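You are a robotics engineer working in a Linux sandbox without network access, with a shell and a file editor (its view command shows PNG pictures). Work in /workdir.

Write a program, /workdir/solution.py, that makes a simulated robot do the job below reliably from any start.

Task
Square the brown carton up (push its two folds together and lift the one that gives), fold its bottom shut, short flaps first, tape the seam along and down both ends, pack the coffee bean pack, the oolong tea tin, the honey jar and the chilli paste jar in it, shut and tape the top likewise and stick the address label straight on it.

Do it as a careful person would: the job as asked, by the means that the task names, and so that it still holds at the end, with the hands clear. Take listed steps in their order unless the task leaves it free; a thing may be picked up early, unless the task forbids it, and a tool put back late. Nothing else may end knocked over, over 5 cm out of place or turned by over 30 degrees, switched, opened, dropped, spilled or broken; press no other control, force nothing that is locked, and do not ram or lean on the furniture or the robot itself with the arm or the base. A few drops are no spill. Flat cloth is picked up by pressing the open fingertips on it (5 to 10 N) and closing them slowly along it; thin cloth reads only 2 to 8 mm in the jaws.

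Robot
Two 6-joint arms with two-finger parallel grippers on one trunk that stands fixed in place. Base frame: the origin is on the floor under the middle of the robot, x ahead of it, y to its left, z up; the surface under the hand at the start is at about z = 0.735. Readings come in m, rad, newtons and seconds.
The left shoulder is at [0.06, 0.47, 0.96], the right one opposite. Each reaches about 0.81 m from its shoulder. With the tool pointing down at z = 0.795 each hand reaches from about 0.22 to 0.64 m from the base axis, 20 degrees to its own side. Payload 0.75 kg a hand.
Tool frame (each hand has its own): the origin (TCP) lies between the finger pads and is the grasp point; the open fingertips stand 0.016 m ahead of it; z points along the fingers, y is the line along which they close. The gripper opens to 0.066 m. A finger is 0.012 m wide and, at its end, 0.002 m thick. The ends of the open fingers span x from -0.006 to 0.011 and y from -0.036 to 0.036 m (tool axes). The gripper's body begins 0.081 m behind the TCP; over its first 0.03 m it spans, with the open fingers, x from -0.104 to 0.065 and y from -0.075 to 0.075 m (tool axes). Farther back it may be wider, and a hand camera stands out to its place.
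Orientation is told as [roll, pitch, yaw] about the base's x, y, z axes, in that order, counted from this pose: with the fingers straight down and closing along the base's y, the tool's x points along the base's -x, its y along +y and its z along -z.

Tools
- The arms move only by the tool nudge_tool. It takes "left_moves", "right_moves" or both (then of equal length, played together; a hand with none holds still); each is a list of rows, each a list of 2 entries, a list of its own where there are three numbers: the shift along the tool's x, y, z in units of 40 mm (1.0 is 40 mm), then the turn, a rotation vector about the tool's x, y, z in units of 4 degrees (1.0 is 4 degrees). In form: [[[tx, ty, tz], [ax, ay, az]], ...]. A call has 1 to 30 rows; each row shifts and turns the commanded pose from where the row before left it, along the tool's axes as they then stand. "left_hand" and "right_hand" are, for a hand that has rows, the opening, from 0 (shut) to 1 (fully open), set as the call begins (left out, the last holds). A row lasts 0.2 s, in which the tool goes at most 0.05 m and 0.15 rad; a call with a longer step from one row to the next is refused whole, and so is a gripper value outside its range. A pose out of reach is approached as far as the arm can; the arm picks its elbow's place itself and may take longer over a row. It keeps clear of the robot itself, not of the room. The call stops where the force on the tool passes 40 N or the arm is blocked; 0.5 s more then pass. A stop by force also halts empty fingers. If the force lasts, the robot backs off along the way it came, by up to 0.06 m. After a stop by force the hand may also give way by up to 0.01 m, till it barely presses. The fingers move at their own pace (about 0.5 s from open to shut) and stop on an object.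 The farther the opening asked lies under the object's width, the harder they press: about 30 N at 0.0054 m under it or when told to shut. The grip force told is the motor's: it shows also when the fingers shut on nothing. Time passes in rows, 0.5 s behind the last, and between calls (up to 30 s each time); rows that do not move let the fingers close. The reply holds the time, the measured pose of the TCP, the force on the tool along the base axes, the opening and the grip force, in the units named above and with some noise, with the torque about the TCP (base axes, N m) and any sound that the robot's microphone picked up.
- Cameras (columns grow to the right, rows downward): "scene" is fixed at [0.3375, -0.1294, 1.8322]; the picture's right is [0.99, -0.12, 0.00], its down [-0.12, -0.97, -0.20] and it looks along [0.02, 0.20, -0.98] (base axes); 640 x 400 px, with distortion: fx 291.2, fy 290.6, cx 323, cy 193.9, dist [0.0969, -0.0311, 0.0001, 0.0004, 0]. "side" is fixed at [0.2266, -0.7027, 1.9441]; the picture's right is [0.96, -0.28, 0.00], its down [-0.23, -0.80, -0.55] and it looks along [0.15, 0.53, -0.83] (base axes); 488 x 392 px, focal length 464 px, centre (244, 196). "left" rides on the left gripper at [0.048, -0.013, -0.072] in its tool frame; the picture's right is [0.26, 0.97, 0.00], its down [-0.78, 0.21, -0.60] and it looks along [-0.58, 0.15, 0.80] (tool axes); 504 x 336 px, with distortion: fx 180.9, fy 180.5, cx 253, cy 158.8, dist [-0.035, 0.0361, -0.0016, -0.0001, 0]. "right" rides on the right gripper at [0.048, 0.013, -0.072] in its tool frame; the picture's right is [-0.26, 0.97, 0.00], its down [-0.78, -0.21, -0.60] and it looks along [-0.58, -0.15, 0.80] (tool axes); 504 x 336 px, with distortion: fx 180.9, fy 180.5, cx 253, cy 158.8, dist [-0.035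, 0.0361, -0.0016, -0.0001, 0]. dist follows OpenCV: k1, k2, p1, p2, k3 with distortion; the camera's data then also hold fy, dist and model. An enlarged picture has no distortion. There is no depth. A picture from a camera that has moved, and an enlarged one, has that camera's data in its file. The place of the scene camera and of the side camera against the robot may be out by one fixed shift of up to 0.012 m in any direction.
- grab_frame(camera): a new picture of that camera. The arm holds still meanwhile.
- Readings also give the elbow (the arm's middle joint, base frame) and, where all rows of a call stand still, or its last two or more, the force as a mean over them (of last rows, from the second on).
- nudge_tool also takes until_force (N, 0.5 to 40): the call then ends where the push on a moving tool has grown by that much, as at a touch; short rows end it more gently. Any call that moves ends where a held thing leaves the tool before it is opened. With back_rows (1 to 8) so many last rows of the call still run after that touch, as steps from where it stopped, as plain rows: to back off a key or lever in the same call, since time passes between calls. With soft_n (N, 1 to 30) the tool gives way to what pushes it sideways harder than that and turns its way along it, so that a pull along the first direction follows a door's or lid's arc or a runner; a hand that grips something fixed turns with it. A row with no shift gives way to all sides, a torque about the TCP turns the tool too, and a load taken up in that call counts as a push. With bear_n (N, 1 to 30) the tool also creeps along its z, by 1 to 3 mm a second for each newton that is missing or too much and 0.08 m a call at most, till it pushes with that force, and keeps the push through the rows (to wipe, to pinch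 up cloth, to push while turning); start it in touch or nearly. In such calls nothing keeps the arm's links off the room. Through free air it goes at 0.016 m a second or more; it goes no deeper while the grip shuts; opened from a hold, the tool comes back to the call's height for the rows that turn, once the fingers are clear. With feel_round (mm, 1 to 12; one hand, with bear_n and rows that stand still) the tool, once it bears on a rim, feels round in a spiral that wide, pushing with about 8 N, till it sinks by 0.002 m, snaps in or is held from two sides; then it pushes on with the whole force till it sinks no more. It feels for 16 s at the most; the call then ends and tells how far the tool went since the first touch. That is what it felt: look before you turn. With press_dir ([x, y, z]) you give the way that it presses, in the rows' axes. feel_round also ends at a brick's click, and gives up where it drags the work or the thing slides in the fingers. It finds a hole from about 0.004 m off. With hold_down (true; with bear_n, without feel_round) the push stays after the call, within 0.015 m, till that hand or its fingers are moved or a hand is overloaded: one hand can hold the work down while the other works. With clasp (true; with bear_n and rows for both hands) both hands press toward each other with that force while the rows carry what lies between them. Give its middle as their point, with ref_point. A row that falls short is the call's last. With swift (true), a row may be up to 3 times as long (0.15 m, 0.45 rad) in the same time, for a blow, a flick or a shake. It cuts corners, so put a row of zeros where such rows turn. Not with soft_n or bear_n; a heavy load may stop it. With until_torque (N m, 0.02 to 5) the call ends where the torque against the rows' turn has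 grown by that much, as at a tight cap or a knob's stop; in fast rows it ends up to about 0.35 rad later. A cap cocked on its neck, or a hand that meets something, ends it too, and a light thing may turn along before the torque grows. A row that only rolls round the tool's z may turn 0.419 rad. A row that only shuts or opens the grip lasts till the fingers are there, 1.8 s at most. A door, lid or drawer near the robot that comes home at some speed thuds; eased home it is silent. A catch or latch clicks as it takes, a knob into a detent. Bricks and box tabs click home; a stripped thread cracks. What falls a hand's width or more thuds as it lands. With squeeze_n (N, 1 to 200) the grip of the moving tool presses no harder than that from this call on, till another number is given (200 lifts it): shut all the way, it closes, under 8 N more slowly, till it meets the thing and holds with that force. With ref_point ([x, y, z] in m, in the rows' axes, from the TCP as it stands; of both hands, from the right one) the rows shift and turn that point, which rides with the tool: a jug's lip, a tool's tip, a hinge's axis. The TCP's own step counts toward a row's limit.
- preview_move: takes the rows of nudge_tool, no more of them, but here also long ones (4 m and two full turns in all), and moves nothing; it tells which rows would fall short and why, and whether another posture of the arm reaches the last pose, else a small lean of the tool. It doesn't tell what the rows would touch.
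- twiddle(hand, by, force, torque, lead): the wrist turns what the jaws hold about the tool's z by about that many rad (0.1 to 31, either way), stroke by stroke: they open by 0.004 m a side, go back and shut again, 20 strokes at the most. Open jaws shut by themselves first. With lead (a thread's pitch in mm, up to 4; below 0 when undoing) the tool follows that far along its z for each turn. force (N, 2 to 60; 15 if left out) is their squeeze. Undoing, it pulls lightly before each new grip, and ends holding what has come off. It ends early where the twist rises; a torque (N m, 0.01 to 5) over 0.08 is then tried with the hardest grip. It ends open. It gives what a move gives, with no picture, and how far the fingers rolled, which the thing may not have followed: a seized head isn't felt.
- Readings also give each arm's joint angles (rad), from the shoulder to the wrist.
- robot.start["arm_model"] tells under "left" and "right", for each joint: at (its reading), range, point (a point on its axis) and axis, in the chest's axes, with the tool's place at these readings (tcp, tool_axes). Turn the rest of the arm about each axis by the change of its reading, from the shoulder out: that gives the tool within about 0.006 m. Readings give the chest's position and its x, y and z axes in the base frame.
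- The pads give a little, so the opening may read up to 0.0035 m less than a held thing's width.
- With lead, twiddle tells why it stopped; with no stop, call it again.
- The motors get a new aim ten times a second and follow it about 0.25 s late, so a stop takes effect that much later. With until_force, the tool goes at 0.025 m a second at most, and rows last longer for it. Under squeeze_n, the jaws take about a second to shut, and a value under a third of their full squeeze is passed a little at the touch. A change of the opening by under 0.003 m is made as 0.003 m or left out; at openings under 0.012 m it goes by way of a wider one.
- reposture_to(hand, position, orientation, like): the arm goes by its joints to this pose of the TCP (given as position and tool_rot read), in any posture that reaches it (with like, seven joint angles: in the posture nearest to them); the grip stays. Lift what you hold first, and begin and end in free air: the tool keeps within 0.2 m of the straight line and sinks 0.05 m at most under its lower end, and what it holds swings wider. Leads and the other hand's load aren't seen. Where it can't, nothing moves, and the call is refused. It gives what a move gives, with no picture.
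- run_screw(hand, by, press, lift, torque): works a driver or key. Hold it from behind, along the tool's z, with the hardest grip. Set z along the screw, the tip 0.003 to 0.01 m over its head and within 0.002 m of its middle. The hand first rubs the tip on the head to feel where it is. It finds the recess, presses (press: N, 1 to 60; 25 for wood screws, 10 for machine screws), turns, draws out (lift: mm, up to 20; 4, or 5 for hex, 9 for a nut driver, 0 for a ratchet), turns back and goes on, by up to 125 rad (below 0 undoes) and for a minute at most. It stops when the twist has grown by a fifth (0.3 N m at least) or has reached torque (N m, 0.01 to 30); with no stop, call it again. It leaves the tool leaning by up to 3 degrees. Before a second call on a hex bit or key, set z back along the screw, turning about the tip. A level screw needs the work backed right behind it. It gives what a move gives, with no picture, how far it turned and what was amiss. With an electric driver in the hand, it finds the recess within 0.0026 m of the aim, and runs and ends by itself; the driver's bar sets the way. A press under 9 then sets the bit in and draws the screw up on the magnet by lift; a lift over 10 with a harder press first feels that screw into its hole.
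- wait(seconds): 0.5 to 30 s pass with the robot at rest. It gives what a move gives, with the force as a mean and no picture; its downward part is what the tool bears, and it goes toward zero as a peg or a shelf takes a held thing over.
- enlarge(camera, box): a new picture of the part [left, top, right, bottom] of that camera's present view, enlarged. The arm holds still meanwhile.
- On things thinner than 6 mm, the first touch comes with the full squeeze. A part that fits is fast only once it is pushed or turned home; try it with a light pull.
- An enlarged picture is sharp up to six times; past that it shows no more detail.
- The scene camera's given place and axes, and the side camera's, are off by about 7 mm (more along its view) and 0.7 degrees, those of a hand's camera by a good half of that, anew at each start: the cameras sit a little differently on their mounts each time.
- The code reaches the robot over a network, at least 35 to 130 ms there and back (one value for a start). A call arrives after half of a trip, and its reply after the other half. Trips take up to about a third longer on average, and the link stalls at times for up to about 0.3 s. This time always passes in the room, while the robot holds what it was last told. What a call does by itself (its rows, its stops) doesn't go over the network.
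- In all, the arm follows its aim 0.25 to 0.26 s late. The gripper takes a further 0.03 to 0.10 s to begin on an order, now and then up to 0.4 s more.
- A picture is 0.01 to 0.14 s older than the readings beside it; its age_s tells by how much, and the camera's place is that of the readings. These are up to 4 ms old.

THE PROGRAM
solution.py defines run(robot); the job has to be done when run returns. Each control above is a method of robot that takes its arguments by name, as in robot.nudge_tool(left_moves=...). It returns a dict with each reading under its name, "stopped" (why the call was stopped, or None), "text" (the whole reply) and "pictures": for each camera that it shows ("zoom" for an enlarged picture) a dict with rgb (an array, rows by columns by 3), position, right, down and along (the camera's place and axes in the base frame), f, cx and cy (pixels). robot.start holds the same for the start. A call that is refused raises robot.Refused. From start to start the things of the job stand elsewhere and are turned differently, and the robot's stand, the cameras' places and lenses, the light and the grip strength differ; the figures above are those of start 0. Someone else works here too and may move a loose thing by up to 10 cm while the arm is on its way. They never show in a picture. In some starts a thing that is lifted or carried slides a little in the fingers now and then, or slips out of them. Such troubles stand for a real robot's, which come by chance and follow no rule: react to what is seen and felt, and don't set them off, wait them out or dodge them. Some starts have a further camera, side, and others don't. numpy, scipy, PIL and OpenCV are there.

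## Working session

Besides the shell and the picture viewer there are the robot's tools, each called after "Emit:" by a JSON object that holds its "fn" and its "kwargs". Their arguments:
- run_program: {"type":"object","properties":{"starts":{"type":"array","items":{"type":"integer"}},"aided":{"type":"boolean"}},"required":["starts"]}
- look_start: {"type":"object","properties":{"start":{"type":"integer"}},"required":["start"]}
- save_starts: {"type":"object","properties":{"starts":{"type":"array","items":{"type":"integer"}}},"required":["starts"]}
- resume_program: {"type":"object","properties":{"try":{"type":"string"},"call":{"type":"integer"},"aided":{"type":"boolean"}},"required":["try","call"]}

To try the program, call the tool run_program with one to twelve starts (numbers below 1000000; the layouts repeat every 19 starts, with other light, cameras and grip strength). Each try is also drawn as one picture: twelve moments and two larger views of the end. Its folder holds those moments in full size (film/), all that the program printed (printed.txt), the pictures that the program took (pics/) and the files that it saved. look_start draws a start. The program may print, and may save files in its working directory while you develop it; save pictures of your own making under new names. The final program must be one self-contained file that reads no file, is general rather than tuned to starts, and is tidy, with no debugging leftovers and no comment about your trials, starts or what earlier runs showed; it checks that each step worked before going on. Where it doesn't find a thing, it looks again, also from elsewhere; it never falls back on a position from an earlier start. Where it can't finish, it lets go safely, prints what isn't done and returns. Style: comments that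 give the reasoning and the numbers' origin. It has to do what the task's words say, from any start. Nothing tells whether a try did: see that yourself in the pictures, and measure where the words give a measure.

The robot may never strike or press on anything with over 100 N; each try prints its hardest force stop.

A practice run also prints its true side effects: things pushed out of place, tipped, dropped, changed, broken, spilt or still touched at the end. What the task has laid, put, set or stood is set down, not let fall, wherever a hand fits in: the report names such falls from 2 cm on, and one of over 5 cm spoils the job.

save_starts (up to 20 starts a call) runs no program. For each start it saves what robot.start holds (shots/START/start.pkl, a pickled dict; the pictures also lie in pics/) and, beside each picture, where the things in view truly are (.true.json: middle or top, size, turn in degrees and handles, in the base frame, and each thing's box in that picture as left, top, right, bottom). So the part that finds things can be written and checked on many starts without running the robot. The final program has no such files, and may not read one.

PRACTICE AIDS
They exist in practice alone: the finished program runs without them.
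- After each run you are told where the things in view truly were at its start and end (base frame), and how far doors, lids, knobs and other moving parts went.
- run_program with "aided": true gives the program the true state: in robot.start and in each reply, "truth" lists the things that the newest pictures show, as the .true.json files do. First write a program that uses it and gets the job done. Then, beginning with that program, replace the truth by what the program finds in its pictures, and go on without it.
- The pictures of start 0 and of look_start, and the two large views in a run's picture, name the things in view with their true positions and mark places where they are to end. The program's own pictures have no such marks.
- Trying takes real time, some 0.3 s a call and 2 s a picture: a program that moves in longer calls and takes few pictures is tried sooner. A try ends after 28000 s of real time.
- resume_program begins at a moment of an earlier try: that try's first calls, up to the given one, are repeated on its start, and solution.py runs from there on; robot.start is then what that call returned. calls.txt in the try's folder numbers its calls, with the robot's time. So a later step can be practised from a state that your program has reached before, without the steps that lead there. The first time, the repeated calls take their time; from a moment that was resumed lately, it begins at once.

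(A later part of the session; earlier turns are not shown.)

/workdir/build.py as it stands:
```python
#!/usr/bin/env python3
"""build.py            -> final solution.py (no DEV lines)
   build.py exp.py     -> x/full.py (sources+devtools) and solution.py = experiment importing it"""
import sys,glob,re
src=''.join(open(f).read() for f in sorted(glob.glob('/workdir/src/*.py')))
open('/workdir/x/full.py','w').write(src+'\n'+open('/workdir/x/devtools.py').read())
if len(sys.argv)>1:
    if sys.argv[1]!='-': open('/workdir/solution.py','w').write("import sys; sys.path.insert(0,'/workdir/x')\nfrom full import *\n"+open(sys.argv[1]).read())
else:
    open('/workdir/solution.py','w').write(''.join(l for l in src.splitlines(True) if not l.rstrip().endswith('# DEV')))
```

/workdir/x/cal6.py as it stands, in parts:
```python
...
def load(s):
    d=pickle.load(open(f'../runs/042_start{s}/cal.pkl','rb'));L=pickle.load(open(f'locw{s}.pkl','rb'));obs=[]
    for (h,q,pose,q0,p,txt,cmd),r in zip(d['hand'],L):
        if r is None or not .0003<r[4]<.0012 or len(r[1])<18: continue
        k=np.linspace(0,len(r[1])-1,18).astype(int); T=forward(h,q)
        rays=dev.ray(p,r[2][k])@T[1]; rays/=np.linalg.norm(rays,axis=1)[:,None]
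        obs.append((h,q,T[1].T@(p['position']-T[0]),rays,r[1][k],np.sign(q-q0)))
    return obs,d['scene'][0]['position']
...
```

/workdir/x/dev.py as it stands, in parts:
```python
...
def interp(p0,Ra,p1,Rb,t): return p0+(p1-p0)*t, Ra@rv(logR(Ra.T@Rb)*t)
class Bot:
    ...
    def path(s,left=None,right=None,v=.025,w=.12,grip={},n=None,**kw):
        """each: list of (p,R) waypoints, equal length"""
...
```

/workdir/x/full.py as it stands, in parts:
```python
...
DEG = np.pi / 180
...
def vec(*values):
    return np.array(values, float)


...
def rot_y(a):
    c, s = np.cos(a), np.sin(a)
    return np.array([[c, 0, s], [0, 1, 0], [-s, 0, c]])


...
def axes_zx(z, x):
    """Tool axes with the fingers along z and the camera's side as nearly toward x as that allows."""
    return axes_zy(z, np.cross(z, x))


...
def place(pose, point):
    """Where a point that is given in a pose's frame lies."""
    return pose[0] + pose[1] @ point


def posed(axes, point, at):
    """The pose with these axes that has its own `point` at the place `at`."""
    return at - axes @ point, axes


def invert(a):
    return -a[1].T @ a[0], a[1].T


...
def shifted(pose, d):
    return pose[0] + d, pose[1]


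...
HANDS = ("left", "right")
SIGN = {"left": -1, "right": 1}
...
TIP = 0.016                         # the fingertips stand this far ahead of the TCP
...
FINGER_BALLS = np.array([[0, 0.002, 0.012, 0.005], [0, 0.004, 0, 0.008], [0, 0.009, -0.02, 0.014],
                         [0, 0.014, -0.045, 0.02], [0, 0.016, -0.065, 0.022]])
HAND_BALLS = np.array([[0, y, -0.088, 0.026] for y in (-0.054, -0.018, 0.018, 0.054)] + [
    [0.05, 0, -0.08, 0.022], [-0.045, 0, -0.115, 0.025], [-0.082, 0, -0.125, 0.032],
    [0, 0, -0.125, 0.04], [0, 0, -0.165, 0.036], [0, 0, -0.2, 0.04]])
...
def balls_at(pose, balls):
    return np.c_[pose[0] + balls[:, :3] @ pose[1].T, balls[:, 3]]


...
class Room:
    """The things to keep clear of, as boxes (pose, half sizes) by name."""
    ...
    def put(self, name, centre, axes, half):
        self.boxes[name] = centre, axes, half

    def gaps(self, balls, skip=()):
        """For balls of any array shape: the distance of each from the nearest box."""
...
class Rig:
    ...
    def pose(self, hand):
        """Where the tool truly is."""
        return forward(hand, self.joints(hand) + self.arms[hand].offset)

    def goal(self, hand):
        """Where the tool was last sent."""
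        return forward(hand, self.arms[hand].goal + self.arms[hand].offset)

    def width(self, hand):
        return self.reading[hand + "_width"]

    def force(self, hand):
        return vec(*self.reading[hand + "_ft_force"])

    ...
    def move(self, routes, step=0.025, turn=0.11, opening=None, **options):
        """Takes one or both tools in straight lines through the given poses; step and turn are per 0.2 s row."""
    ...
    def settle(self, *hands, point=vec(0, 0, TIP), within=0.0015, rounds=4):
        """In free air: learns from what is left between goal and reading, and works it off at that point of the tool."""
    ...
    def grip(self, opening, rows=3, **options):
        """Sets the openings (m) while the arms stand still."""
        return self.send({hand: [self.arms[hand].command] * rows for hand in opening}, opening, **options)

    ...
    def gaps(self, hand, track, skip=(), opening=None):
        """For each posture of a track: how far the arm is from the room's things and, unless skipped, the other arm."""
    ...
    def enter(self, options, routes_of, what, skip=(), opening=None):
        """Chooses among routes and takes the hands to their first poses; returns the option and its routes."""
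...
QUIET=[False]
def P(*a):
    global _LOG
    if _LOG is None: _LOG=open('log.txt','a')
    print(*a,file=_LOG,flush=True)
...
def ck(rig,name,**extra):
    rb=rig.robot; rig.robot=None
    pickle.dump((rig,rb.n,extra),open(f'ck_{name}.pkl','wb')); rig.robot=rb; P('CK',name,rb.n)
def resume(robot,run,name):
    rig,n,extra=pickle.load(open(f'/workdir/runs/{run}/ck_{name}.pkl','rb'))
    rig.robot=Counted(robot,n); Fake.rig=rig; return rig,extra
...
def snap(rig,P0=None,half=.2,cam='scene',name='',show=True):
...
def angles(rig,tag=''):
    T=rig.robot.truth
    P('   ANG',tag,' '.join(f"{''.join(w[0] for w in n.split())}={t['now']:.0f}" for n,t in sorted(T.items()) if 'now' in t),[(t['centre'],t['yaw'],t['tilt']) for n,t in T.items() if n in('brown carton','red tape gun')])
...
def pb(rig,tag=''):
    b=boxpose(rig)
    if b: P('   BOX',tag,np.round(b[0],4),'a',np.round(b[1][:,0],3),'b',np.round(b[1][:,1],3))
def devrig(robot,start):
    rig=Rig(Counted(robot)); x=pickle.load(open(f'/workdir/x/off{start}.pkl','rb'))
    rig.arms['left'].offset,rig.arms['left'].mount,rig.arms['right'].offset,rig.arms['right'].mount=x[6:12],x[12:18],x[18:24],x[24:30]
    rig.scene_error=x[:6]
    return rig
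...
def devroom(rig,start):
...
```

View /workdir/runs/049_start7/film.png

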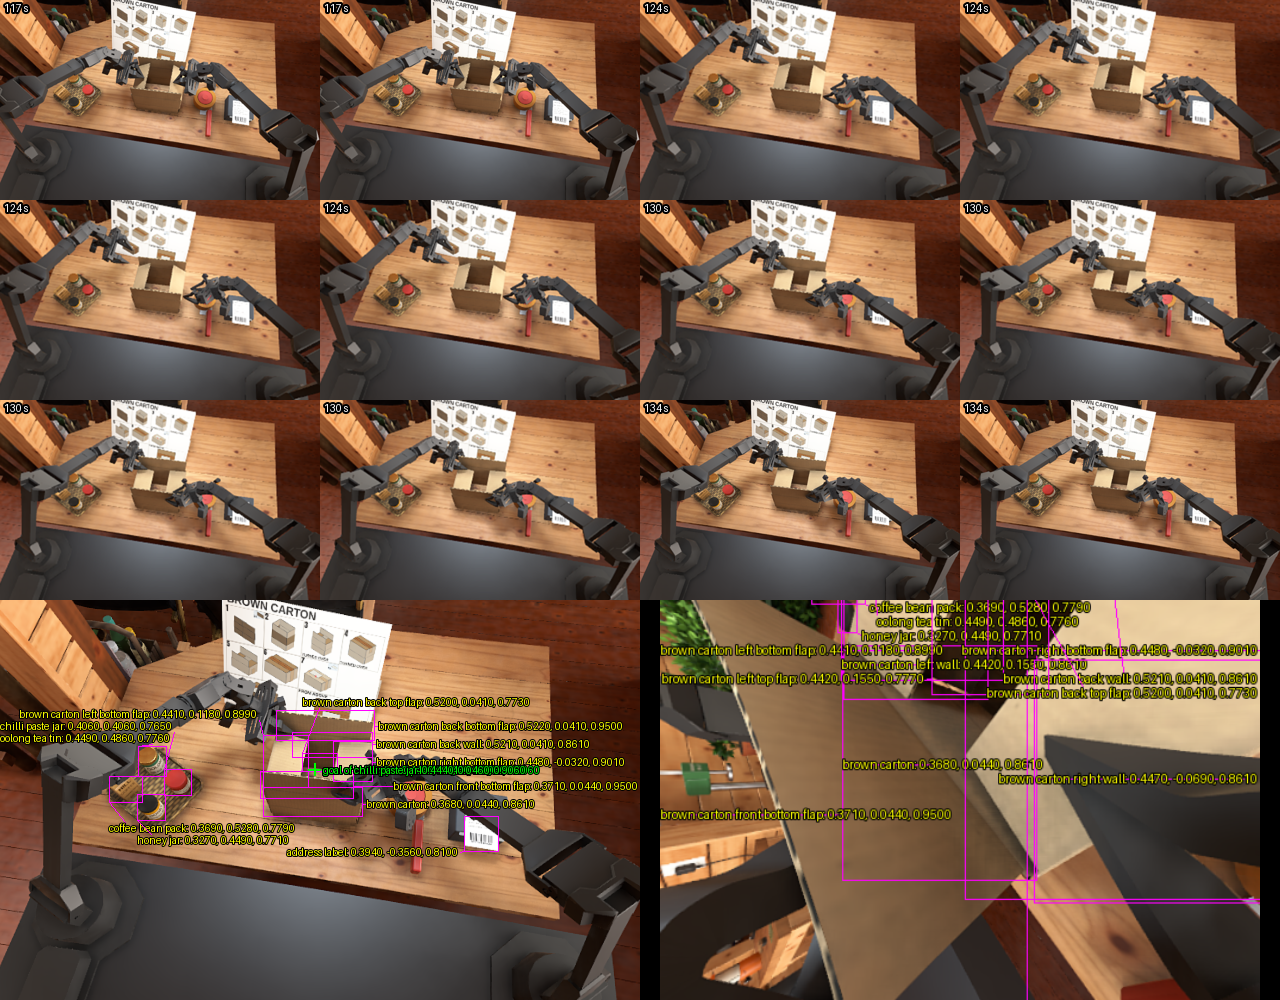

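```bash
cd /workdir && cat x/e_gun.py; python3 - <<'E'
import json,glob
tr={}
for f in glob.glob('/workdir/shots/7/pics/*.true.json'):
    d=json.load(open(f))
    for t in (d if isinstance(d,list) else d.get('things',d)): tr[t['name']]=t
for n,t in tr.items(): print({k:v for k,v in t.items() if k!='box'})
E
```

```text
import full
def run(robot):
    rig=devrig(robot,7)
    g=rig.robot.truth['red tape gun']; Rg=rot_z(g['yaw']*DEG); G=(vec(*g['centre'])-Rg@vec(-.036,-.0095,0),Rg)
    grasp=(vec(-.085,-.026,.008),DOWN)
    def gun(): 
        g=rig.robot.truth['red tape gun']; p=compose(rig.pose('right'),invert(grasp))
        P('   GUN',g['centre'],g['yaw'],g['tilt'],g['foot_top_z'],g.get('handles'),'pred',place(p,vec(-.036,-.0095,0)),place(p,vec(-.128,-.026,0)),'T',rig.reading['right_ft_torque'])
    H=compose(G,grasp)
    rig.swing('right',rig.arms['right'].solve(shifted(H,Z*.1),rig.arms['right'].goal)); rig.settle('right')
    rig.move({'right':shifted(H,Z*.03)},opening={'right':.05}); rig.settle('right'); rig.move({'right':H},step=.01); rig.settle('right'); gun()
    rig.grip({'right':0},rows=5); gun(); ck(rig,'gun',G=G)
    rig.move({'right':shifted(H,Z*.02)},step=.006); snap(rig,G[0],.2,'side'); gun()
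    rig.move({'right':shifted(H,Z*.2)},step=.015); rig.settle('right'); snap(rig,G[0]+Z*.2,.2,'side'); gun()
    rig.move({'right':shifted(H,Z*.23)},step=.015); rig.move({'right':shifted(H,Z*.2)},step=.015)
    ROL=vec(.1055,-.0612,0)
    def gp(at,hd,lean):
        t=rot_z(hd*DEG)@X; u=-Z*np.cos(lean*DEG)-t*np.sin(lean*DEG); w=np.cross(Z,t)
        return compose(posed(np.c_[u,np.cross(w,u),w],ROL,at),grasp)
    A=vec(.46,-.06,TABLE+.15)
    rig.move({'right':[gp(A,145,0)]},step=.015,turn=.08); rig.settle('right'); snap(rig,A+Z*.1,.2,'side'); gun(); snap(rig,cam='right'); snap(rig,A+Z*.1,.2)
    ck(rig,'up',G=G)
{'name': 'brown carton', 'centre': [0.361, 0.13, 0.737], 'size': [0.22, 0.101, 0.004], 'yaw': -91.0, 'tilt': 0, 'foot_top_z': [0.735, 0.738]}
{'name': 'coffee bean pack', 'centre': [0.369, 0.528, 0.779], 'size': [0.052, 0.036, 0.078], 'yaw': -28.0, 'tilt': 0, 'foot_top_z': [0.74, 0.818]}
{'name': 'brown carton inside', 'top': [0.316, 0.131, 0.813], 'size': [0.208, 0.138], 'yaw': -91.0}
{'name': 'oolong tea tin', 'centre': [0.449, 0.486, 0.776], 'size': [0.05, 0.05, 0.072], 'yaw': -28.0, 'tilt': 0, 'foot_top_z': [0.74, 0.812]}
{'name': 'honey jar', 'centre': [0.327, 0.449, 0.771], 'size': [0.048, 0.048, 0.062], 'yaw': -28.0, 'tilt': 0, 'foot_top_z': [0.74, 0.802]}
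{'name': 'chilli paste jar', 'centre': [0.406, 0.406, 0.765], 'size': [0.052, 0.052, 0.05], 'yaw': -28.0, 'tilt': 0, 'foot_top_z': [0.74, 0.79]}
{'name': 'address label', 'centre': [0.394, -0.356, 0.81], 'size': [0.076, 0.114, 0.0], 'yaw': -90.0, 'tilt': 0, 'foot_top_z': [0.809, 0.811]}
{'name': 'label feeder', 'centre': [0.42, -0.356, 0.772], 'size': [0.12, 0.118, 0.075], 'yaw': -90.0, 'tilt': 0, 'foot_top_z': [0.735, 0.81]}
{'name': 'red tape gun', 'centre': [0.419, -0.195, 0.764], 'size': [0.307, 0.125, 0.058], 'yaw': 4.0, 'tilt': 0, 'foot_top_z': [0.735, 0.793], 'handles': [[0.327, -0.218, 0.764]]}
{'name': 'flat produce tray', 'centre': [0.388, 0.467, 0.742], 'size': [0.18, 0.19, 0.014], 'yaw': -28.0, 'tilt': 0, 'foot_top_z': [0.735, 0.749]}
{'name': 'brown carton left bottom flap', 'centre': [0.276, 0.166, 0.743], 'handles': [[0.246, 0.143, 0.744]], 'moves': 'turns', 'axis': [-0.02, -1.0, 0.03], 'pivot': [0.315, 0.166, 0.743], 'now': 0.0, 'shut_open': [90.0, 0.0]}
{'name': 'brown carton left wall', 'centre': [0.361, 0.165, 0.743], 'moves': 'turns', 'axis': [-1.0, 0.02, 0.0], 'pivot': [0.36, 0.09, 0.744], 'now': 2.0, 'shut_open': [90.0, 0.0]}
{'name': 'brown carton front bottom flap', 'centre': [0.272, 0.131, 0.737], 'handles': [[0.243, 0.168, 0.737]], 'moves': 'turns', 'axis': [0.02, 1.0, 0.0], 'pivot': [0.31, 0.131, 0.737], 'now': 0.0, 'shut_open': [90.0, 0.0]}
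```

View /workdir/start0/pics/000_side.png

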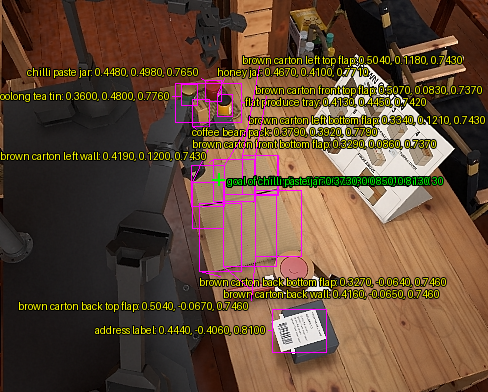

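```bash
cd /workdir && cat > e1.py <<'E'
import full
def run(robot):
    rig,ex=resume(robot,'038_start7','short'); QUIET[0]=True; tr=devroom(rig,7)
    E=vec(.450,.046,.861); L=E+Z*.051; W=.066
    rig.move({h:shifted(rig.goal(h),Z*.06+Y*.04*-SIGN[h]) for h in HANDS})
    rig.room.put('carton',E,np.eye(3),vec(.08,.115,.127))
    def A(s,el): return axes_zx(-s*Y*np.cos(el*DEG)-Z*np.sin(el*DEG),Z)
    def flap(hinge,out,a,r,n): return hinge+(Z*np.cos(a*DEG)-out*np.sin(a*DEG))*r+(Z*np.sin(a*DEG)+out*np.cos(a*DEG))*n
    def short(s,a,r,x): return flap(L+Y*s*.11-Z*.005+X*x,s*Y,a,r,.006)
    EL=27
    def tips(s,sx,rho,el=EL):
        R=rot_y(-sx*rho*DEG)@A(s,el); k=np.sign(R[0,1])*sx
        return R,vec(0,k*W/2,TIP),vec(0,-k*W/2,TIP)
    def sweep(s,sx,x,h,rho,y=.03,el=EL):
        "outer tip x inward of the hinge, h above it"
        R,o,i=tips(s,sx,rho,el); return posed(R,o,L+X*sx*(.075-x)+Z*h+Y*s*(.11-y))
    R,o,i=tips(-1,-1,28); first=sweep(-1,-1,-.03,.028,28); xi=place(first,i)[0]-L[0]
    def both(a,r): return {'left':posed(A(1,45),vec(0,0,TIP),short(1,a*1.15,r,.0768)),'right':posed(R,i,short(-1,a*1.1,r-.006,xi))}
    def seq(*w): return {h:[both(*k)[h] for k in w] for h in HANDS}
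    def show(t): angles(rig,t); P('      ',rig.force('left'),rig.force('right'),[np.round((rig.pose(h)[0]-rig.goal(h)[0])*1000) for h in HANDS])
    near=[sweep(-1,-1,*k) for k in((-.03,.028,28),(-.005,.028,28),(.015,.03,28),(.033,.027,24),(.046,.017,13),(.05,.006,0))]
    far=[sweep(1,1,*k) for k in((-.02,.045,20),(.0,.045,20),(.02,.042,20),(.036,.032,15),(.044,.018,8),(.042,.003,0))]
    rig.enter([0],lambda o:{'left':seq((-20,.07),(90,.04))['left']+far,'right':seq((-20,.07),(90,.04))['right']+near},'fold',skip=('carton',),opening=W); rig.grip({'left':.025},rows=1); rig.settle(*HANDS)
    rig.move(seq((0,.06),(30,.05),(60,.045),(90,.038)),step=.008); rig.settle(*HANDS,within=.002,rounds=2); show(90)
    rig.grip({'left':0}); show('pinched'); ck(rig,'pinched')
    for k in (1,2,3,4,5):
        ok=rig.move({'right':near[k]},step=.005,turn=.06); show(k)
        if not ok or k==2 and rig.robot.truth['front bottom flap']['now']<15 and not os.environ.get('DRY'): snap(rig,cam='right'); return
    snap(rig,E,cam='side')
    q=rig.goal('right'); at=place(q,o)
    rig.move({'right':[posed(q[1],vec(0,0,TIP),at-X*.008)]},step=.012,opening={'right':0}); rig.move({'right':posed(A(-1,35),vec(0,0,TIP),at-X*.008-Z*.006)},step=.008); show('anchor')
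    rig.grip({'left':.025}); rig.move({'left':posed(A(1,35),vec(0,0,TIP),short(1,50,.04,.0768))},step=.008); rig.grip({'left':W}); show('left open')
    rig.move({'left':far[:3]},step=.006,turn=.08); show('far 30')
    rig.move({'left':far[3:]},step=.006,turn=.08); show('far'); snap(rig,E,cam='side')
    rig.move({'right':shifted(rig.goal('right'),Z*.04-Y*.08)}); show('right off'); snap(rig,E,cam='side')
    rig.room.put('carton',E-Z*.035,np.eye(3),vec(.08,.115,.092)); ck(rig,'shut',E=E); pb(rig)
E
./build.py e1.py && ./dry 7; cat /tmp/dry/log.txt | grep CHOICE
```

```text
dry ok, rows 89
   CHOICE fold 1.0 0
```

Emit:
{"fn": "resume_program", "kwargs": {"try": "038_start7", "call": 84, "aided": true}}

```text
start 7: the program ran to its end; ended at 137 s after 14 calls; force stops 0; side effects: pc carton back is still touched; pc carton back bottom is still touched; pc carton right bottom is still touched; pc carton front bottom is still touched; pc carton left bottom is still touched; picture: runs/050_start7/film.png
truly, at the start (base frame, m): brown carton middle [0.361, 0.13, 0.737], turned -91.0 degrees; coffee bean pack middle [0.369, 0.528, 0.779], turned -28.0 degrees; brown carton inside top [0.316, 0.131, 0.813], turned -91.0 degrees; oolong tea tin middle [0.449, 0.486, 0.776], turned -28.0 degrees; honey jar middle [0.327, 0.449, 0.771], turned -28.0 degrees; chilli paste jar middle [0.406, 0.406, 0.765], turned -28.0 degrees; address label middle [0.394, -0.356, 0.81], turned -90.0 degrees; label feeder middle [0.42, -0.356, 0.772], turned -90.0 degrees; red tape gun middle [0.419, -0.195, 0.764], turned 4.0 degrees; flat produce tray middle [0.388, 0.467, 0.742], turned -28.0 degrees; brown carton left bottom flap middle [0.276, 0.166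, 0.743], turned to 0.0 degrees (shut 90.0, open 0.0); brown carton left wall middle [0.361, 0.165, 0.743], turned to 2.0 degrees (shut 90.0, open 0.0); brown carton front bottom flap middle [0.272, 0.131, 0.737], turned to 0.0 degrees (shut 90.0, open 0.0)
truly, at the end (base frame, m): brown carton middle [0.372, 0.045, 0.861], turned -87.0 degrees; coffee bean pack middle [0.369, 0.528, 0.779], turned -28.0 degrees; brown carton inside top [0.449, 0.049, 0.906], turned -87.0 degrees; oolong tea tin middle [0.449, 0.486, 0.776], turned -28.0 degrees; honey jar middle [0.327, 0.449, 0.771], turned -28.0 degrees; chilli paste jar middle [0.406, 0.406, 0.765], turned -28.0 degrees; address label middle [0.394, -0.356, 0.81], turned -90.0 degrees; brown carton right bottom flap middle [0.455, -0.028, 0.911], turned to 86.1 degrees (shut 90.0, open 0.0); brown carton left bottom flap middle [0.444, 0.12, 0.905], turned to 95.2 degrees (shut 90.0, open 0.0); brown carton back bottom flap middle [0.527, 0.047, 0.95], turned to -0.5 degrees (shut 90.0, open 0.0); brown carton right wall middle [0.456, -0.066, 0.861], turned to 87.4 degrees (shut 90.0, open 0.0); brown carton front bottom flap middle [0.375, 0.045, 0.95], turned to 4.0 degrees (shut 90.0, open 0.0); brown carton back wall middle [0.526, 0.047, 0.861], turned to 92.6 degrees (shut 90.0, open 0.0); brown carton left wall middle [0.443, 0.158, 0.861], turned to 87.4 degrees (shut 90.0, open 0.0); brown carton left top flap middle [0.443, 0.158, 0.776], turned to 0.0 degrees (shut 90.0, open 0.0); brown carton back top flap middle [0.522, 0.047, 0.773], turned to 6.5 degrees (shut 90.0, open 0.0)
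truly, parts that move: brown carton left bottom flap turns from 90 (shut) to 0 (open) degrees: 0 at the start, 0 to 99.8 on the way, 95.2 at the end; brown carton left wall turns from 90 (shut) to 0 (open) degrees: 2 at the start, 2 to 87.4 on the way, 87.4 at the end; brown carton front bottom flap turns from 90 (shut) to 0 (open) degrees: 0 at the start, -0.3 to 4 on the way, 4 at the end; brown carton right bottom flap turns from 90 (shut) to 0 (open) degrees: 52.1 at the start, 52.1 to 86.1 on the way, 86.1 at the end; brown carton right wall turns from 90 (shut) to 0 (open) degrees: 87.4 at the start, 87.4 to 87.4 on the way, 87.4 at the end; brown carton back bottom flap turns from 90 (shut) to 0 (open) degrees: 0.4 at the start, -0.5 to 0.4 on the way, -0.5 at the end; brown carton back wall turns from 90 (shut) to 0 (open) degrees: 92.6 at the start, 92.6 to 92.6 on the way, 92.6 at the end; brown carton right top flap turns from 90 (shut) to 0 (open) degrees: 0.2 at the start, 0.2 to 0.2 on the way, 0.2 at the end
```

```bash
cd /workdir && ./L 1 760
```

```text
/workdir/runs/050_start7
   CHOICE fold 1.0 0
   ANG 90 bbf=-0 btf=1 bw=93 fbf=-0 lbf=100 ltf=0 lw=87 rbf=86 rw=87 [([0.375, 0.0468, 0.861], -88.4, 90)]
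       [ 0.9 -0.5  5.7] [ 1.7  0.  15.4] [array([-1., -0.,  0.]), array([2., 1., 7.])]
   ANG pinched bbf=-0 btf=1 bw=93 fbf=-0 lbf=95 ltf=0 lw=87 rbf=86 rw=87 [([0.374, 0.0468, 0.861], -88.4, 90)]
       [-1.4  1.2  6.8] [ 1.5  0.1 17.1] [array([-1.,  0., -1.]), array([2., 1., 7.])]
CK pinched 95
   ANG 1 bbf=-0 btf=5 bw=93 fbf=-0 lbf=95 ltf=0 lw=87 rbf=86 rw=87 [([0.38, 0.0469, 0.861], -87.4, 90)]
       [0.2 1.6 5.9] [-7.1 -3.  14. ] [array([ 3.,  4., -1.]), array([-5.,  3.,  6.])]
   ANG 2 bbf=-0 btf=6 bw=93 fbf=4 lbf=95 ltf=0 lw=87 rbf=86 rw=87 [([0.382, 0.0469, 0.861], -86.4, 90)]
       [4.8 1.6 4.1] [-11.2  -6.2  13.3] [array([ 5.,  6., -1.]), array([-9.,  4.,  5.])]
   ANG s00_ bbf=-0 btf=6 bw=93 fbf=4 lbf=95 ltf=0 lw=87 rbf=86 rw=87 [([0.382, 0.0469, 0.861], -86.4, 90)]
```

View /workdir/v/m.png

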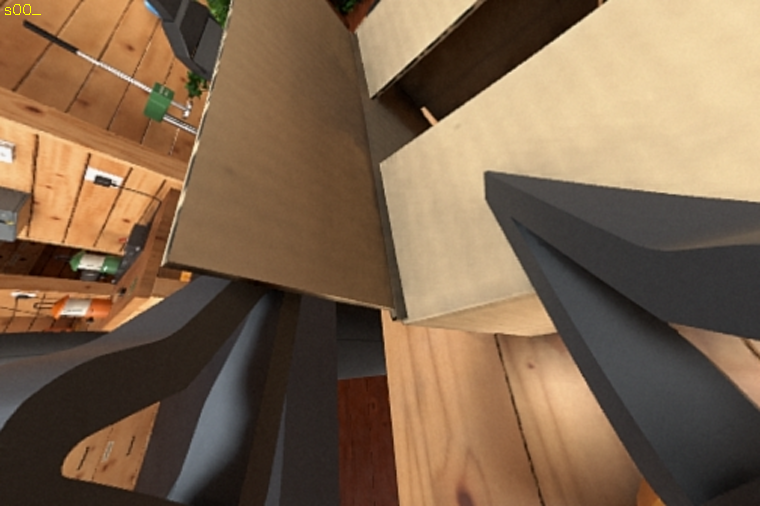

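```bash
cd /workdir
cat > /tmp/c.py <<'E'
import sys; sys.path.insert(0,'/workdir/x')
from full import *
L=vec(0,0,0);W=.066
def A(s,el): return axes_zx(-s*Y*np.cos(el*DEG)-Z*np.sin(el*DEG),Z)
room=Room(); room.boxes={}
room.put('end',vec(0,-.1118,-.0515),np.eye(3),vec(.078,.0018,.05))
fb=np.array([np.interp(np.linspace(0,4,30),range(5),FINGER_BALLS[:,j]) for j in range(4)]).T+vec(0,W/2,0,0)
hb=np.r_[fb,fb*vec(1,-1,1,1),HAND_BALLS]
def tips(s,sx,rho,el):
    R=rot_y(-sx*rho*DEG)@A(s,el); k=np.sign(R[0,1])*sx
    return R,vec(0,k*W/2,TIP),vec(0,-k*W/2,TIP)
for el,y in((27,.03),(40,.04),(45,.035),(45,.04),(50,.035),(55,.03),(55,.04)):
    out=[]
    for x,h,rho in((-.02,.032,28),(.015,.032,28),(.033,.027,24),(.046,.017,13),(.05,.006,0)):
        R,o,i=tips(-1,-1,rho,el); p=posed(R,o,X*-(.075-x)+Z*h-Y*(.11-y))
        a=np.arctan2(x+.008,h); corner=vec(-.075+.075*np.sin(max(a,0)),-.11,.075*np.cos(max(a,0)))
        out.append(f"{room.gaps(balls_at(p,hb)).min()*1000:5.1f} c{np.round(place(invert(p),corner)*1000).astype(int)}")
    print(el,y,*out)
E
python3 /tmp/c.py
```

```text
27 0.03  -1.3 c[ 29 -36 -32]  -1.3 c[ 21 -21 -28]  -1.1 c[  9 -12 -22]   3.3 c[ -4  -9 -16]   9.2 c[-12  -8 -12]
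40 0.04   7.5 c[ 11 -36 -45]   7.5 c[  4 -21 -40]   8.1 c[ -7 -12 -31]  13.1 c[-17  -9 -22]  19.1 c[-24  -8 -16]
45 0.035   8.8 c[  9 -36 -42]   8.8 c[  3 -21 -36]   9.3 c[ -7 -12 -26]  14.1 c[-17  -9 -17]  19.6 c[-24  -8 -10]
45 0.04  10.6 c[  5 -36 -46]  10.6 c[ -1 -21 -40]  11.3 c[-11 -12 -30]  16.2 c[-20  -9 -20]  22.0 c[-27  -8 -13]
50 0.035  11.6 c[  4 -36 -43]  11.6 c[ -2 -21 -36]  12.1 c[-11 -12 -26]  16.7 c[-20  -9 -15]  22.0 c[-26  -8  -8]
55 0.03  12.0 c[  3 -36 -40]  12.0 c[ -2 -21 -33]  12.4 c[-10 -12 -22]  16.5 c[-18  -9 -10]  21.0 c[-24  -8  -3]
55 0.04  16.8 c[ -6 -36 -46]  16.8 c[-10 -21 -39]  17.5 c[-18 -12 -27]  22.0 c[-26  -9 -16]  27.1 c[-32  -8  -8]
```

```bash
cd /workdir && sed -i 's/EL=27/EL=47/; s/rho,y=.03,el=EL/rho,y=.036,el=EL/; s/first=sweep(-1,-1,-.03,.028,28)/first=sweep(-1,-1,-.025,.031,28)/; s/short(-1,a\*1.1,r-.006,xi)/short(-1,a*1.08,r,xi)/; s/((-.03,.028,28),(-.005,.028,28),(.015,.03,28)/((-.025,.031,28),(-.005,.031,28),(.015,.031,28)/' e1.py && ./build.py e1.py && ./dry 7; cat /tmp/dry/log.txt | grep CHOICE
```

```text
dry ok, rows 89
   CHOICE fold 1.0 0
```

Emit:
{"fn": "resume_program", "kwargs": {"try": "038_start7", "call": 84, "aided": true}}

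```text
start 7: the program ran to its end; ended at 137 s after 16 calls; force stops 0; side effects: pc carton back is still touched; pc carton back bottom is still touched; pc carton right bottom is still touched; pc carton front bottom is still touched; pc carton left bottom is still touched; picture: runs/051_start7/film.png
truly, at the start (base frame, m): brown carton middle [0.361, 0.13, 0.737], turned -91.0 degrees; coffee bean pack middle [0.369, 0.528, 0.779], turned -28.0 degrees; brown carton inside top [0.316, 0.131, 0.813], turned -91.0 degrees; oolong tea tin middle [0.449, 0.486, 0.776], turned -28.0 degrees; honey jar middle [0.327, 0.449, 0.771], turned -28.0 degrees; chilli paste jar middle [0.406, 0.406, 0.765], turned -28.0 degrees; address label middle [0.394, -0.356, 0.81], turned -90.0 degrees; label feeder middle [0.42, -0.356, 0.772], turned -90.0 degrees; red tape gun middle [0.419, -0.195, 0.764], turned 4.0 degrees; flat produce tray middle [0.388, 0.467, 0.742], turned -28.0 degrees; brown carton left bottom flap middle [0.276, 0.166, 0.743], turned to 0.0 degrees (shut 90.0, open 0.0); brown carton left wall middle [0.361, 0.165, 0.743], turned to 2.0 degrees (shut 90.0, open 0.0); brown carton front bottom flap middle [0.272, 0.131, 0.737], turned to 0.0 degrees (shut 90.0, open 0.0)
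truly, at the end (base frame, m): brown carton middle [0.372, 0.039, 0.862], turned -86.0 degrees; coffee bean pack middle [0.369, 0.528, 0.779], turned -28.0 degrees; brown carton inside top [0.449, 0.045, 0.906], turned -86.0 degrees; oolong tea tin middle [0.449, 0.486, 0.776], turned -28.0 degrees; honey jar middle [0.327, 0.449, 0.771], turned -28.0 degrees; chilli paste jar middle [0.406, 0.406, 0.765], turned -28.0 degrees; address label middle [0.394, -0.356, 0.81], turned -90.0 degrees; brown carton right bottom flap middle [0.456, -0.032, 0.904], turned to 96.6 degrees (shut 90.0, open 0.0); brown carton left bottom flap middle [0.442, 0.115, 0.904], turned to 97.6 degrees (shut 90.0, open 0.0); brown carton front bottom flap middle [0.38, 0.04, 0.95], turned to 12.4 degrees (shut 90.0, open 0.0); brown carton back bottom flap middle [0.526, 0.044, 0.95], turned to -0.1 degrees (shut 90.0, open 0.0); brown carton right wall middle [0.456, -0.07, 0.862], turned to 87.4 degrees (shut 90.0, open 0.0); brown carton back wall middle [0.525, 0.043, 0.861], turned to 92.6 degrees (shut 90.0, open 0.0); brown carton left wall middle [0.441, 0.153, 0.862], turned to 87.4 degrees (shut 90.0, open 0.0); brown carton left top flap middle [0.441, 0.153, 0.777], turned to 0.0 degrees (shut 90.0, open 0.0); brown carton back top flap middle [0.524, 0.043, 0.773], turned to 0.9 degrees (shut 90.0, open 0.0)
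truly, parts that move: brown carton left bottom flap turns from 90 (shut) to 0 (open) degrees: 0 at the start, 0 to 100.6 on the way, 97.6 at the end; brown carton left wall turns from 90 (shut) to 0 (open) degrees: 2 at the start, 2 to 87.4 on the way, 87.4 at the end; brown carton front bottom flap turns from 90 (shut) to 0 (open) degrees: 0 at the start, -0.2 to 12.4 on the way, 12.4 at the end; brown carton right bottom flap turns from 90 (shut) to 0 (open) degrees: 52.1 at the start, 52.1 to 97 on the way, 96.6 at the end; brown carton right wall turns from 90 (shut) to 0 (open) degrees: 87.4 at the start, 87.4 to 87.4 on the way, 87.4 at the end; brown carton back bottom flap turns from 90 (shut) to 0 (open) degrees: 0.4 at the start, -0.1 to 0.4 on the way, -0.1 at the end; brown carton back wall turns from 90 (shut) to 0 (open) degrees: 92.6 at the start, 92.6 to 92.6 on the way, 92.6 at the end; brown carton right top flap turns from 90 (shut) to 0 (open) degrees: 0.2 at the start, 0.2 to 0.2 on the way, 0.2 at the end
```

```bash
cd /workdir && ./L 3 420
```

```text
/workdir/runs/051_start7
   CHOICE fold 1.0 0
   ANG 90 bbf=-0 btf=1 bw=93 fbf=-0 lbf=101 ltf=0 lw=87 rbf=97 rw=87 [([0.375, 0.0468, 0.861], -88.4, 90)]
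       [ 1.1 -0.9  5.4] [-0.5  1.9  5.2] [array([1., 0., 0.]), array([-0.,  1.,  1.])]
   ANG pinched bbf=-0 btf=1 bw=93 fbf=-0 lbf=98 ltf=0 lw=87 rbf=97 rw=87 [([0.375, 0.0468, 0.861], -88.4, 90)]
       [-2.4  0.   6. ] [-1.1  2.3  5.4] [array([ 1.,  1., -1.]), array([-0.,  1.,  0.])]
CK pinched 97
   ANG 1 bbf=-0 btf=1 bw=93 fbf=6 lbf=98 ltf=0 lw=87 rbf=97 rw=87 [([0.376, 0.0448, 0.862], -88.4, 90)]
       [-2.5 -0.8  4.4] [-6.1 -3.9  0.7] [array([ 1.,  1., -1.]), array([-3., -1., -3.])]
   ANG 2 bbf=-0 btf=1 bw=93 fbf=12 lbf=98 ltf=0 lw=87 rbf=97 rw=87 [([0.3821, 0.0409, 0.862], -85.4, 90)]
       [0.8 1.3 4.2] [-8.3 -5.4  2.5] [array([ 3.,  4., -1.]), array([-3., -1., -2.])]
   ANG s00_ bbf=-0 btf=1 bw=93 fbf=12 lbf=98 ltf=0 lw=87 rbf=97 rw=87 [([0.3821, 0.0409, 0.862], -85.4, 90)]
```

```bash
cd /workdir
cat > /tmp/c.py <<'E'
import sys; sys.path.insert(0,'/workdir/x')
from full import *
def A(s,el): return axes_zx(-s*Y*np.cos(el*DEG)-Z*np.sin(el*DEG),Z)
room=Room(); room.boxes={}
room.put('end',vec(0,-.1118,-.0515),np.eye(3),vec(.078,.0018,.05))
r2=Room(); r2.boxes={}; r2.put('far',vec(.0768,0,-.0125),np.eye(3),vec(.0018,.11,.0875))
def hb(W):
    fb=np.array([np.interp(np.linspace(0,4,30),range(5),FINGER_BALLS[:,j]) for j in range(4)]).T+vec(0,W/2,0,0)
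    return np.r_[fb,fb*vec(1,-1,1,1)],HAND_BALLS
for el,y,h in((35,.05,.005),(50,.04,.005),(50,.05,.005),(45,.05,.005),(45,.055,.008),(55,.04,.005),(55,.05,.005),(60,.04,.005),(60,.05,.005),(65,.04,.005),(70,.04,.005)):
    p=posed(A(-1,el),vec(0,0,TIP),vec(-.0768,-.11+y,h)); H=vec(-.075,0,0); res=[]
    for W in(.002,.014):
        for rm in (room,r2):
          for b in hb(W):
            for a in range(0,91):
                R=rot_y(a*DEG); q=(H+R@(p[0]-H),R@p[1])
                if rm.gaps(balls_at(q,b)).min()<0: break
            res.append(a)
    print(el,y,h,'shut: end finger/hand, far finger/hand',res[:4],'open',res[4:],'corner',np.round(place(invert(p),vec(-.0768,-.11,.075))*1000))
E
python3 /tmp/c.py; grep -E "ANG|\[" runs/046_start7/log.txt | cut -c1-170 | head -40; cat runs/046_start7/solution.py | tail -32
```

```text
35 0.05 0.005 shut: end finger/hand, far finger/hand [46, 80, 90, 90] open [40, 80, 90, 90] corner [ 29.   0. -65.]
50 0.04 0.005 shut: end finger/hand, far finger/hand [56, 53, 90, 90] open [50, 53, 90, 90] corner [ 14.   0. -63.]
50 0.05 0.005 shut: end finger/hand, far finger/hand [59, 47, 90, 90] open [54, 47, 90, 90] corner [  7.   0. -70.]
45 0.05 0.005 shut: end finger/hand, far finger/hand [55, 48, 90, 90] open [49, 48, 90, 90] corner [ 14.   0. -69.]
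45 0.055 0.008 shut: end finger/hand, far finger/hand [58, 46, 90, 90] open [53, 46, 90, 90] corner [  8.   0. -70.]
55 0.04 0.005 shut: end finger/hand, far finger/hand [59, 50, 90, 90] open [54, 50, 90, 90] corner [  7.   0. -64.]
55 0.05 0.005 shut: end finger/hand, far finger/hand [62, 47, 90, 90] open [58, 47, 90, 90] corner [ -1.   0. -70.]
60 0.04 0.005 shut: end finger/hand, far finger/hand [62, 49, 90, 79] open [57, 49, 90, 79] corner [  0.   0. -65.]
60 0.05 0.005 shut: end finger/hand, far finger/hand [65, 49, 90, 67] open [61, 49, 90, 67] corner [ -8.   0. -70.]
65 0.04 0.005 shut: end finger/hand, far finger/hand [65, 50, 90, 61] open [61, 50, 90, 61] corner [ -7.   0. -64.]
70 0.04 0.005 shut: end finger/hand, far finger/hand [68, 51, 90, 55] open [64, 51, 90, 55] corner [-14.   0. -63.]
   ANG 85 bbf=-1 bw=93 fbf=-1 lbf=89 ltf=0 lw=87 rbf=84 rtf=0 rw=87 [([0.373, 0.0458, 0.861], -89.4, 90)]
       [1.3 0.2 2.4] [-0.6 -0.4  4. ] [array([ 1., -0., -0.]), array([-0.,  1., -1.])]
   ANG pinched bbf=-1 bw=93 fbf=-1 lbf=89 ltf=0 lw=87 rbf=75 rtf=0 rw=87 [([0.372, 0.0458, 0.861], -89.4, 90)]
       [1.8 0.6 3. ] [-0.8 -2.1  8. ] [array([-0., -1.,  0.]), array([-1.,  1., -1.])]
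   ANG 45 bbf=-1 bw=93 fbf=40 lbf=89 ltf=0 lw=87 rbf=86 rtf=0 rw=87 [([0.3731, 0.0428, 0.861], -88.4, 90)]
       [ 0.9 -0.7  2.9] [-4.8 -3.7  3.8] [array([-1., -2.,  0.]), array([ 1., -1., -1.])]
   ANG left over bbf=-1 bw=93 fbf=41 ftf=1 lbf=88 lw=87 rbf=86 rtf=0 rw=87 [([0.374, 0.0438, 0.862], -88.4, 90)]
       [ 0.1 -0.7 -1.8] [-3.8 -2.4  3.4] [array([ 0., -0., -1.]), array([ 1., -1., -1.])]
   ANG left on bbf=-1 bw=93 fbf=42 ftf=1 lbf=88 lw=87 rbf=86 rtf=0 rw=87 [([0.374, 0.0438, 0.862], -88.4, 90)]
       [-4.1  1.7 -0.7] [-2.5 -1.8  2. ] [array([-1., -1.,  0.]), array([ 1., -1., -1.])]
   ANG right out bbf=-1 fbf=22 ftf=-0 lbf=82 ltf=0 lw=90 rbf=85 rtf=2 rw=90 [([0.3988, -0.0309, 0.891], -87.4, 100)]
       [-3.5  1.4 -0.5] [ 5.6  3.  -2.2] [array([ 1., -2.,  2.]), array([ 0., -0., -5.])]
   ANG near shut bbf=-1 fbf=24 ftf=-0 lbf=81 ltf=0 lw=91 rbf=85 rtf=2 rw=91 [([0.3999, -0.0379, 0.883], -86.4, 98)]
       [-0.2  1.5  9.4] [4.3 1.6 0.6] [array([ 1., -2.,  9.]), array([ 0., -3., -6.])]
   ANG s00_ bbf=-1 fbf=24 ftf=-0 lbf=81 ltf=0 lw=91 rbf=85 rtf=2 rw=91 [([0.3999, -0.0379, 0.883], -86.4, 98)]
#113 t=159.5 r [ 0.558 -0.027  1.026] e[ 36 -42  -7] r[-1.2 -2.3 -3. ] F[ 2.7 -6.2  0.8] w0.0215 27.5 q[0.46 0.83 0.69 0.77 1.19 1.93]
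   !! ['stops so far: 1', 'stopped in row 2 (right hand): the arm was blocked; the commanded pose is now the measured one']
    rig.room.put('carton',E,np.eye(3),vec(.08,.115,.127))
    def A(s,el): return axes_zx(-s*Y*np.cos(el*DEG)-Z*np.sin(el*DEG),Z)
    def flap(hinge,out,a,r,n): return hinge+(Z*np.cos(a*DEG)-out*np.sin(a*DEG))*r+(Z*np.sin(a*DEG)+out*np.cos(a*DEG))*n
    def push(s,a,r,el,x): return posed(A(s,el),vec(0,0,TIP),flap(L+Y*s*.11-Z*.005+X*x,s*Y,a,r,.006))
    def lpush(sx,a,Ax,y,r=.06,n=.005,pt=vec(0,0,TIP)): return posed(Ax,pt,flap(L+X*sx*.075+Y*y,sx*X,a,r,n))
    def turn(p,a,sx=-1):
        H=L+X*sx*.075; R=rot_y(-sx*a*DEG); return H+R@(p[0]-H),R@p[1]
    def both(a,r): return {'left':push(1,a+6,r,45,.03),'right':push(-1,a,r*.8,50,-.0768)}
    def seq(*w): return {h:[both(*k)[h] for k in w] for h in HANDS}
    def show(t): angles(rig,t); P('      ',rig.force('left'),rig.force('right'),[np.round((rig.pose(h)[0]-rig.goal(h)[0])*1000) for h in HANDS])
    rig.enter([0],lambda o:seq((-25,.07),(85,.05)),'fold',skip=('carton',),opening=.025); rig.grip({'left':0},rows=1); rig.settle(*HANDS)
    rig.move(seq((0,.06),(30,.05),(60,.05),(85,.05)),step=.008); rig.settle(*HANDS); show(85)
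    rig.grip({'right':0}); show('pinched'); p=rig.goal('right')
    if not rig.move({'right':[turn(p,a) for a in range(5,46,5)]},step=.005,turn=.06): return
    show(45)
    AL=A(1,65)
    rig.move({'left':[shifted(rig.goal('left'),Z*.05),shifted(lpush(-1,40,AL,.04),Z*.04+X*.06),shifted(lpush(-1,40,AL,.04),Z*.04-X*.01),lpush(-1,28,AL,.04)]},step=.015); rig.settle('left'); show('left over')
    rig.move({'left':lpush(-1,42,AL,.04)},step=.005); show('left on')
    rig.grip({'right':.012}); q=rig.goal('right'); rig.move({'right':[shifted(q,-q[1][:,2]*.03-Y*.01),shifted(q,-q[1][:,2]*.06-Y*.04)]},step=.012); show('right out')
    rig.move({'left':[lpush(-1,60,AL,.04),lpush(-1,75,AL,.04,r=.055),lpush(-1,90,AL,.04,r=.05,n=.001)]},step=.005); show('near shut'); snap(rig,E,cam='side')
    def AR(o): return axes_zx(rot_z(o[0]*DEG)@X*np.cos(o[1]*DEG)-Z*np.sin(o[1]*DEG),Z)
    o,_=rig.enter([(hd,el) for hd in(85,75,65) for el in(45,35,25)],lambda o:{'right':[lpush(1,a,AR(o),-.06,r) for a,r in((-15,.11),(-15,.06),(45,.055),(90,.05))]},'far',skip=('carton',),opening=0); rig.settle('right')
    rig.move({'right':lpush(1,-15,AR(o),-.06)},step=.012); rig.settle('right')
    for a in(30,60,90):
        rig.move({'right':[lpush(1,a-20,AR(o),-.06,.055),lpush(1,a-10,AR(o),-.06,.055),lpush(1,a,AR(o),-.06,.055,.003)]},step=.006); show(('far',a))
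    H=posed(A(1,65),vec(0,0,TIP),L+Y*.07+Z*.002)
    rig.move({'left':[lpush(-1,60,AL,.04),lpush(-1,35,AL,.04),shifted(H,Z*.075)]},step=.012); rig.grip({'left':.066}); rig.settle('left'); show('left open')
    rig.move({'left':H},step=.008); show('left holds'); snap(rig,E,cam='side')
    rig.move({'right':shifted(rig.goal('right'),Z*.04-Y*.08)}); show('right off')
    rig.room.put('carton',E-Z*.035,np.eye(3),vec(.08,.115,.092)); ck(rig,'shut',E=E)
    g=tr['red tape gun']; g=rig.robot.truth.get('red tape gun',g); P(g); Rg=rot_z(g['yaw']*DEG); G=(vec(*g['centre'])-Rg@vec(-.036,-.0095,0),Rg)
    snap(rig,E,.3); pb(rig)
```

```bash
cd /workdir && ls runs/046_start7 runs/046_start7/film; python3 - <<'E'
import cv2
im=cv2.imread('/workdir/runs/046_start7/film.png'); print(im.shape)
cv2.imwrite('/workdir/v/a.png',im[600:,:])
E
```

```text
runs/046_start7:
calls.txt
film
film.png
log.txt
pics
printed.txt
s00_.json
s00_.png
solution.py

runs/046_start7/film:
00_117s.png
01_124s.png
02_124s.png
03_132s.png
04_132s.png
05_141s.png
06_141s.png
07_149s.png
08_149s.png
09_157s.png
10_157s.png
11_160s.png
(1000, 1280, 3)
```

View /workdir/runs/046_start7/s00_.png

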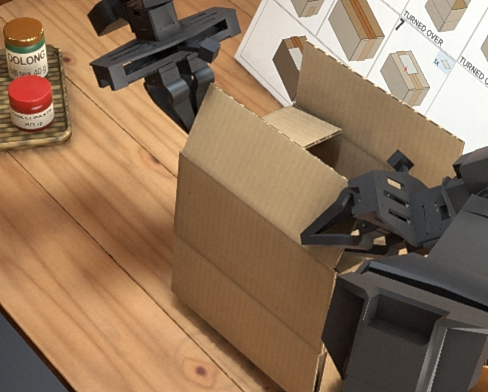

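```bash
cd /workdir && cp e1.py x/e_long3.py && cat > e1.py <<'E'
import full
def run(robot):
    rig,ex=resume(robot,'038_start7','short'); QUIET[0]=True; tr=devroom(rig,7)
    E=vec(.450,.046,.861); L=E+Z*.051; W=.066; T=vec(0,0,TIP)
    rig.move({h:shifted(rig.goal(h),Z*.06+Y*.04*-SIGN[h]) for h in HANDS})
    rig.room.put('carton',E,np.eye(3),vec(.08,.115,.127))
    def A(s,el): return axes_zx(-s*Y*np.cos(el*DEG)-Z*np.sin(el*DEG),Z)
    def flap(hinge,out,a,r,n): return hinge+(Z*np.cos(a*DEG)-out*np.sin(a*DEG))*r+(Z*np.sin(a*DEG)+out*np.cos(a*DEG))*n
    def push(s,a,r,el,x): return posed(A(s,el),T,flap(L+Y*s*.11-Z*.005+X*x,s*Y,a,r,.006))
    def lpush(sx,a,Ax,y,r=.055,n=.006): return posed(Ax,T,flap(L+X*sx*.075+Y*y,sx*X,a,r,n))
    def turn(p,a,sx=-1):
        H=L+X*sx*.075; R=rot_y(-sx*a*DEG); return H+R@(p[0]-H),R@p[1]
    def back(p,d): return shifted(p,-p[1][:,2]*d)
    def both(a,r): return {'left':push(1,a+6,r,45,.03),'right':push(-1,a,r*.7,45,-.0768)}
    def seq(*w): return {h:[both(*k)[h] for k in w] for h in HANDS}
    def show(t): angles(rig,t); P('      ',rig.force('left'),rig.force('right'),[np.round((rig.pose(h)[0]-rig.goal(h)[0])*1000) for h in HANDS],[rig.width(h) for h in HANDS],rig.reading['right_finger_force'])
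    rig.enter([0],lambda o:seq((-25,.08),(85,.05)),'fold',skip=('carton',),opening=.025); rig.grip({'left':0},rows=1); rig.settle(*HANDS)
    rig.move(seq((0,.06),(30,.05),(60,.05),(87,.05)),step=.008); rig.settle(*HANDS); show(85)
    rig.grip({'right':0}); show('pinched'); p=rig.goal('right')
    if not rig.move({'right':[turn(p,a) for a in range(5,41,5)]},step=.005,turn=.06): return
    show(40); ck(rig,'forty')
    hp=posed(A(1,15),T,L+vec(-.0768,.08,.056))
    rig.move({'left':[shifted(rig.goal('left'),Z*.04+Y*.05),back(turn(hp,37),.05)]},step=.015,opening={'left':.03}); rig.settle('left')
    rig.move({'left':turn(hp,37)},step=.012); rig.settle('left'); rig.grip({'left':0}); show('left pinch')
    rig.grip({'right':.02}); show('right open'); q=rig.goal('right'); snap(rig,L-Y*.1,.12,cam='side',show=False)
    rig.move({'right':back(q,.02)},step=.008); show('right 20')
    rig.move({'right':back(q,.06)},step=.012); rig.move({'right':shifted(back(q,.06),-Y*.03)},step=.012); show('right out')
    rig.move({'left':[turn(hp,a) for a in (45,55,65)]},step=.006,turn=.08); show('left 65')
    AR=A(-1,50)
    rig.move({'right':[shifted(lpush(-1,65,AR,-.05),Z*.06-Y*.03),shifted(lpush(-1,65,AR,-.05),Z*.02)]},opening={'right':0}); rig.settle('right')
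    rig.move({'right':lpush(-1,60,AR,-.05)},step=.006); show('right on')
    rig.grip({'left':.016}); rig.move({'left':back(rig.goal('left'),.06)},step=.012); show('left out')
    rig.move({'right':[lpush(-1,75,AR,-.05),lpush(-1,90,AR,-.05,.052,.002)]},step=.006); show('near shut'); snap(rig,E,cam='side',show=False)
    AL=A(1,40)
    rig.move({'left':[shifted(lpush(1,-15,AL,.08),Y*.07),lpush(1,-15,AL,.08)]},opening={'left':0}); rig.settle('left')
    rig.move({'left':[lpush(1,a,AL,.07,n=.006 if a<90 else .003) for a in(0,20,40,60,75,90)]},step=.008); show('far shut'); snap(rig,E,cam='side',show=False)
    rig.move({'left':[lpush(1,a,AL,.07) for a in(70,50,35)],'right':[lpush(-1,a,AR,-.05) for a in(70,50,35)]},step=.01); rig.move({h:shifted(rig.goal(h),Z*.04-SIGN[h]*Y*.04) for h in HANDS}); show('free'); snap(rig,E,cam='side',show=False)
    pb(rig); ck(rig,'free',E=E)
E
./build.py e1.py && ./dry 7; cat /tmp/dry/log.txt | grep CHOICE
```

```text
dry ok, rows 151
   CHOICE fold 1.0 0
```

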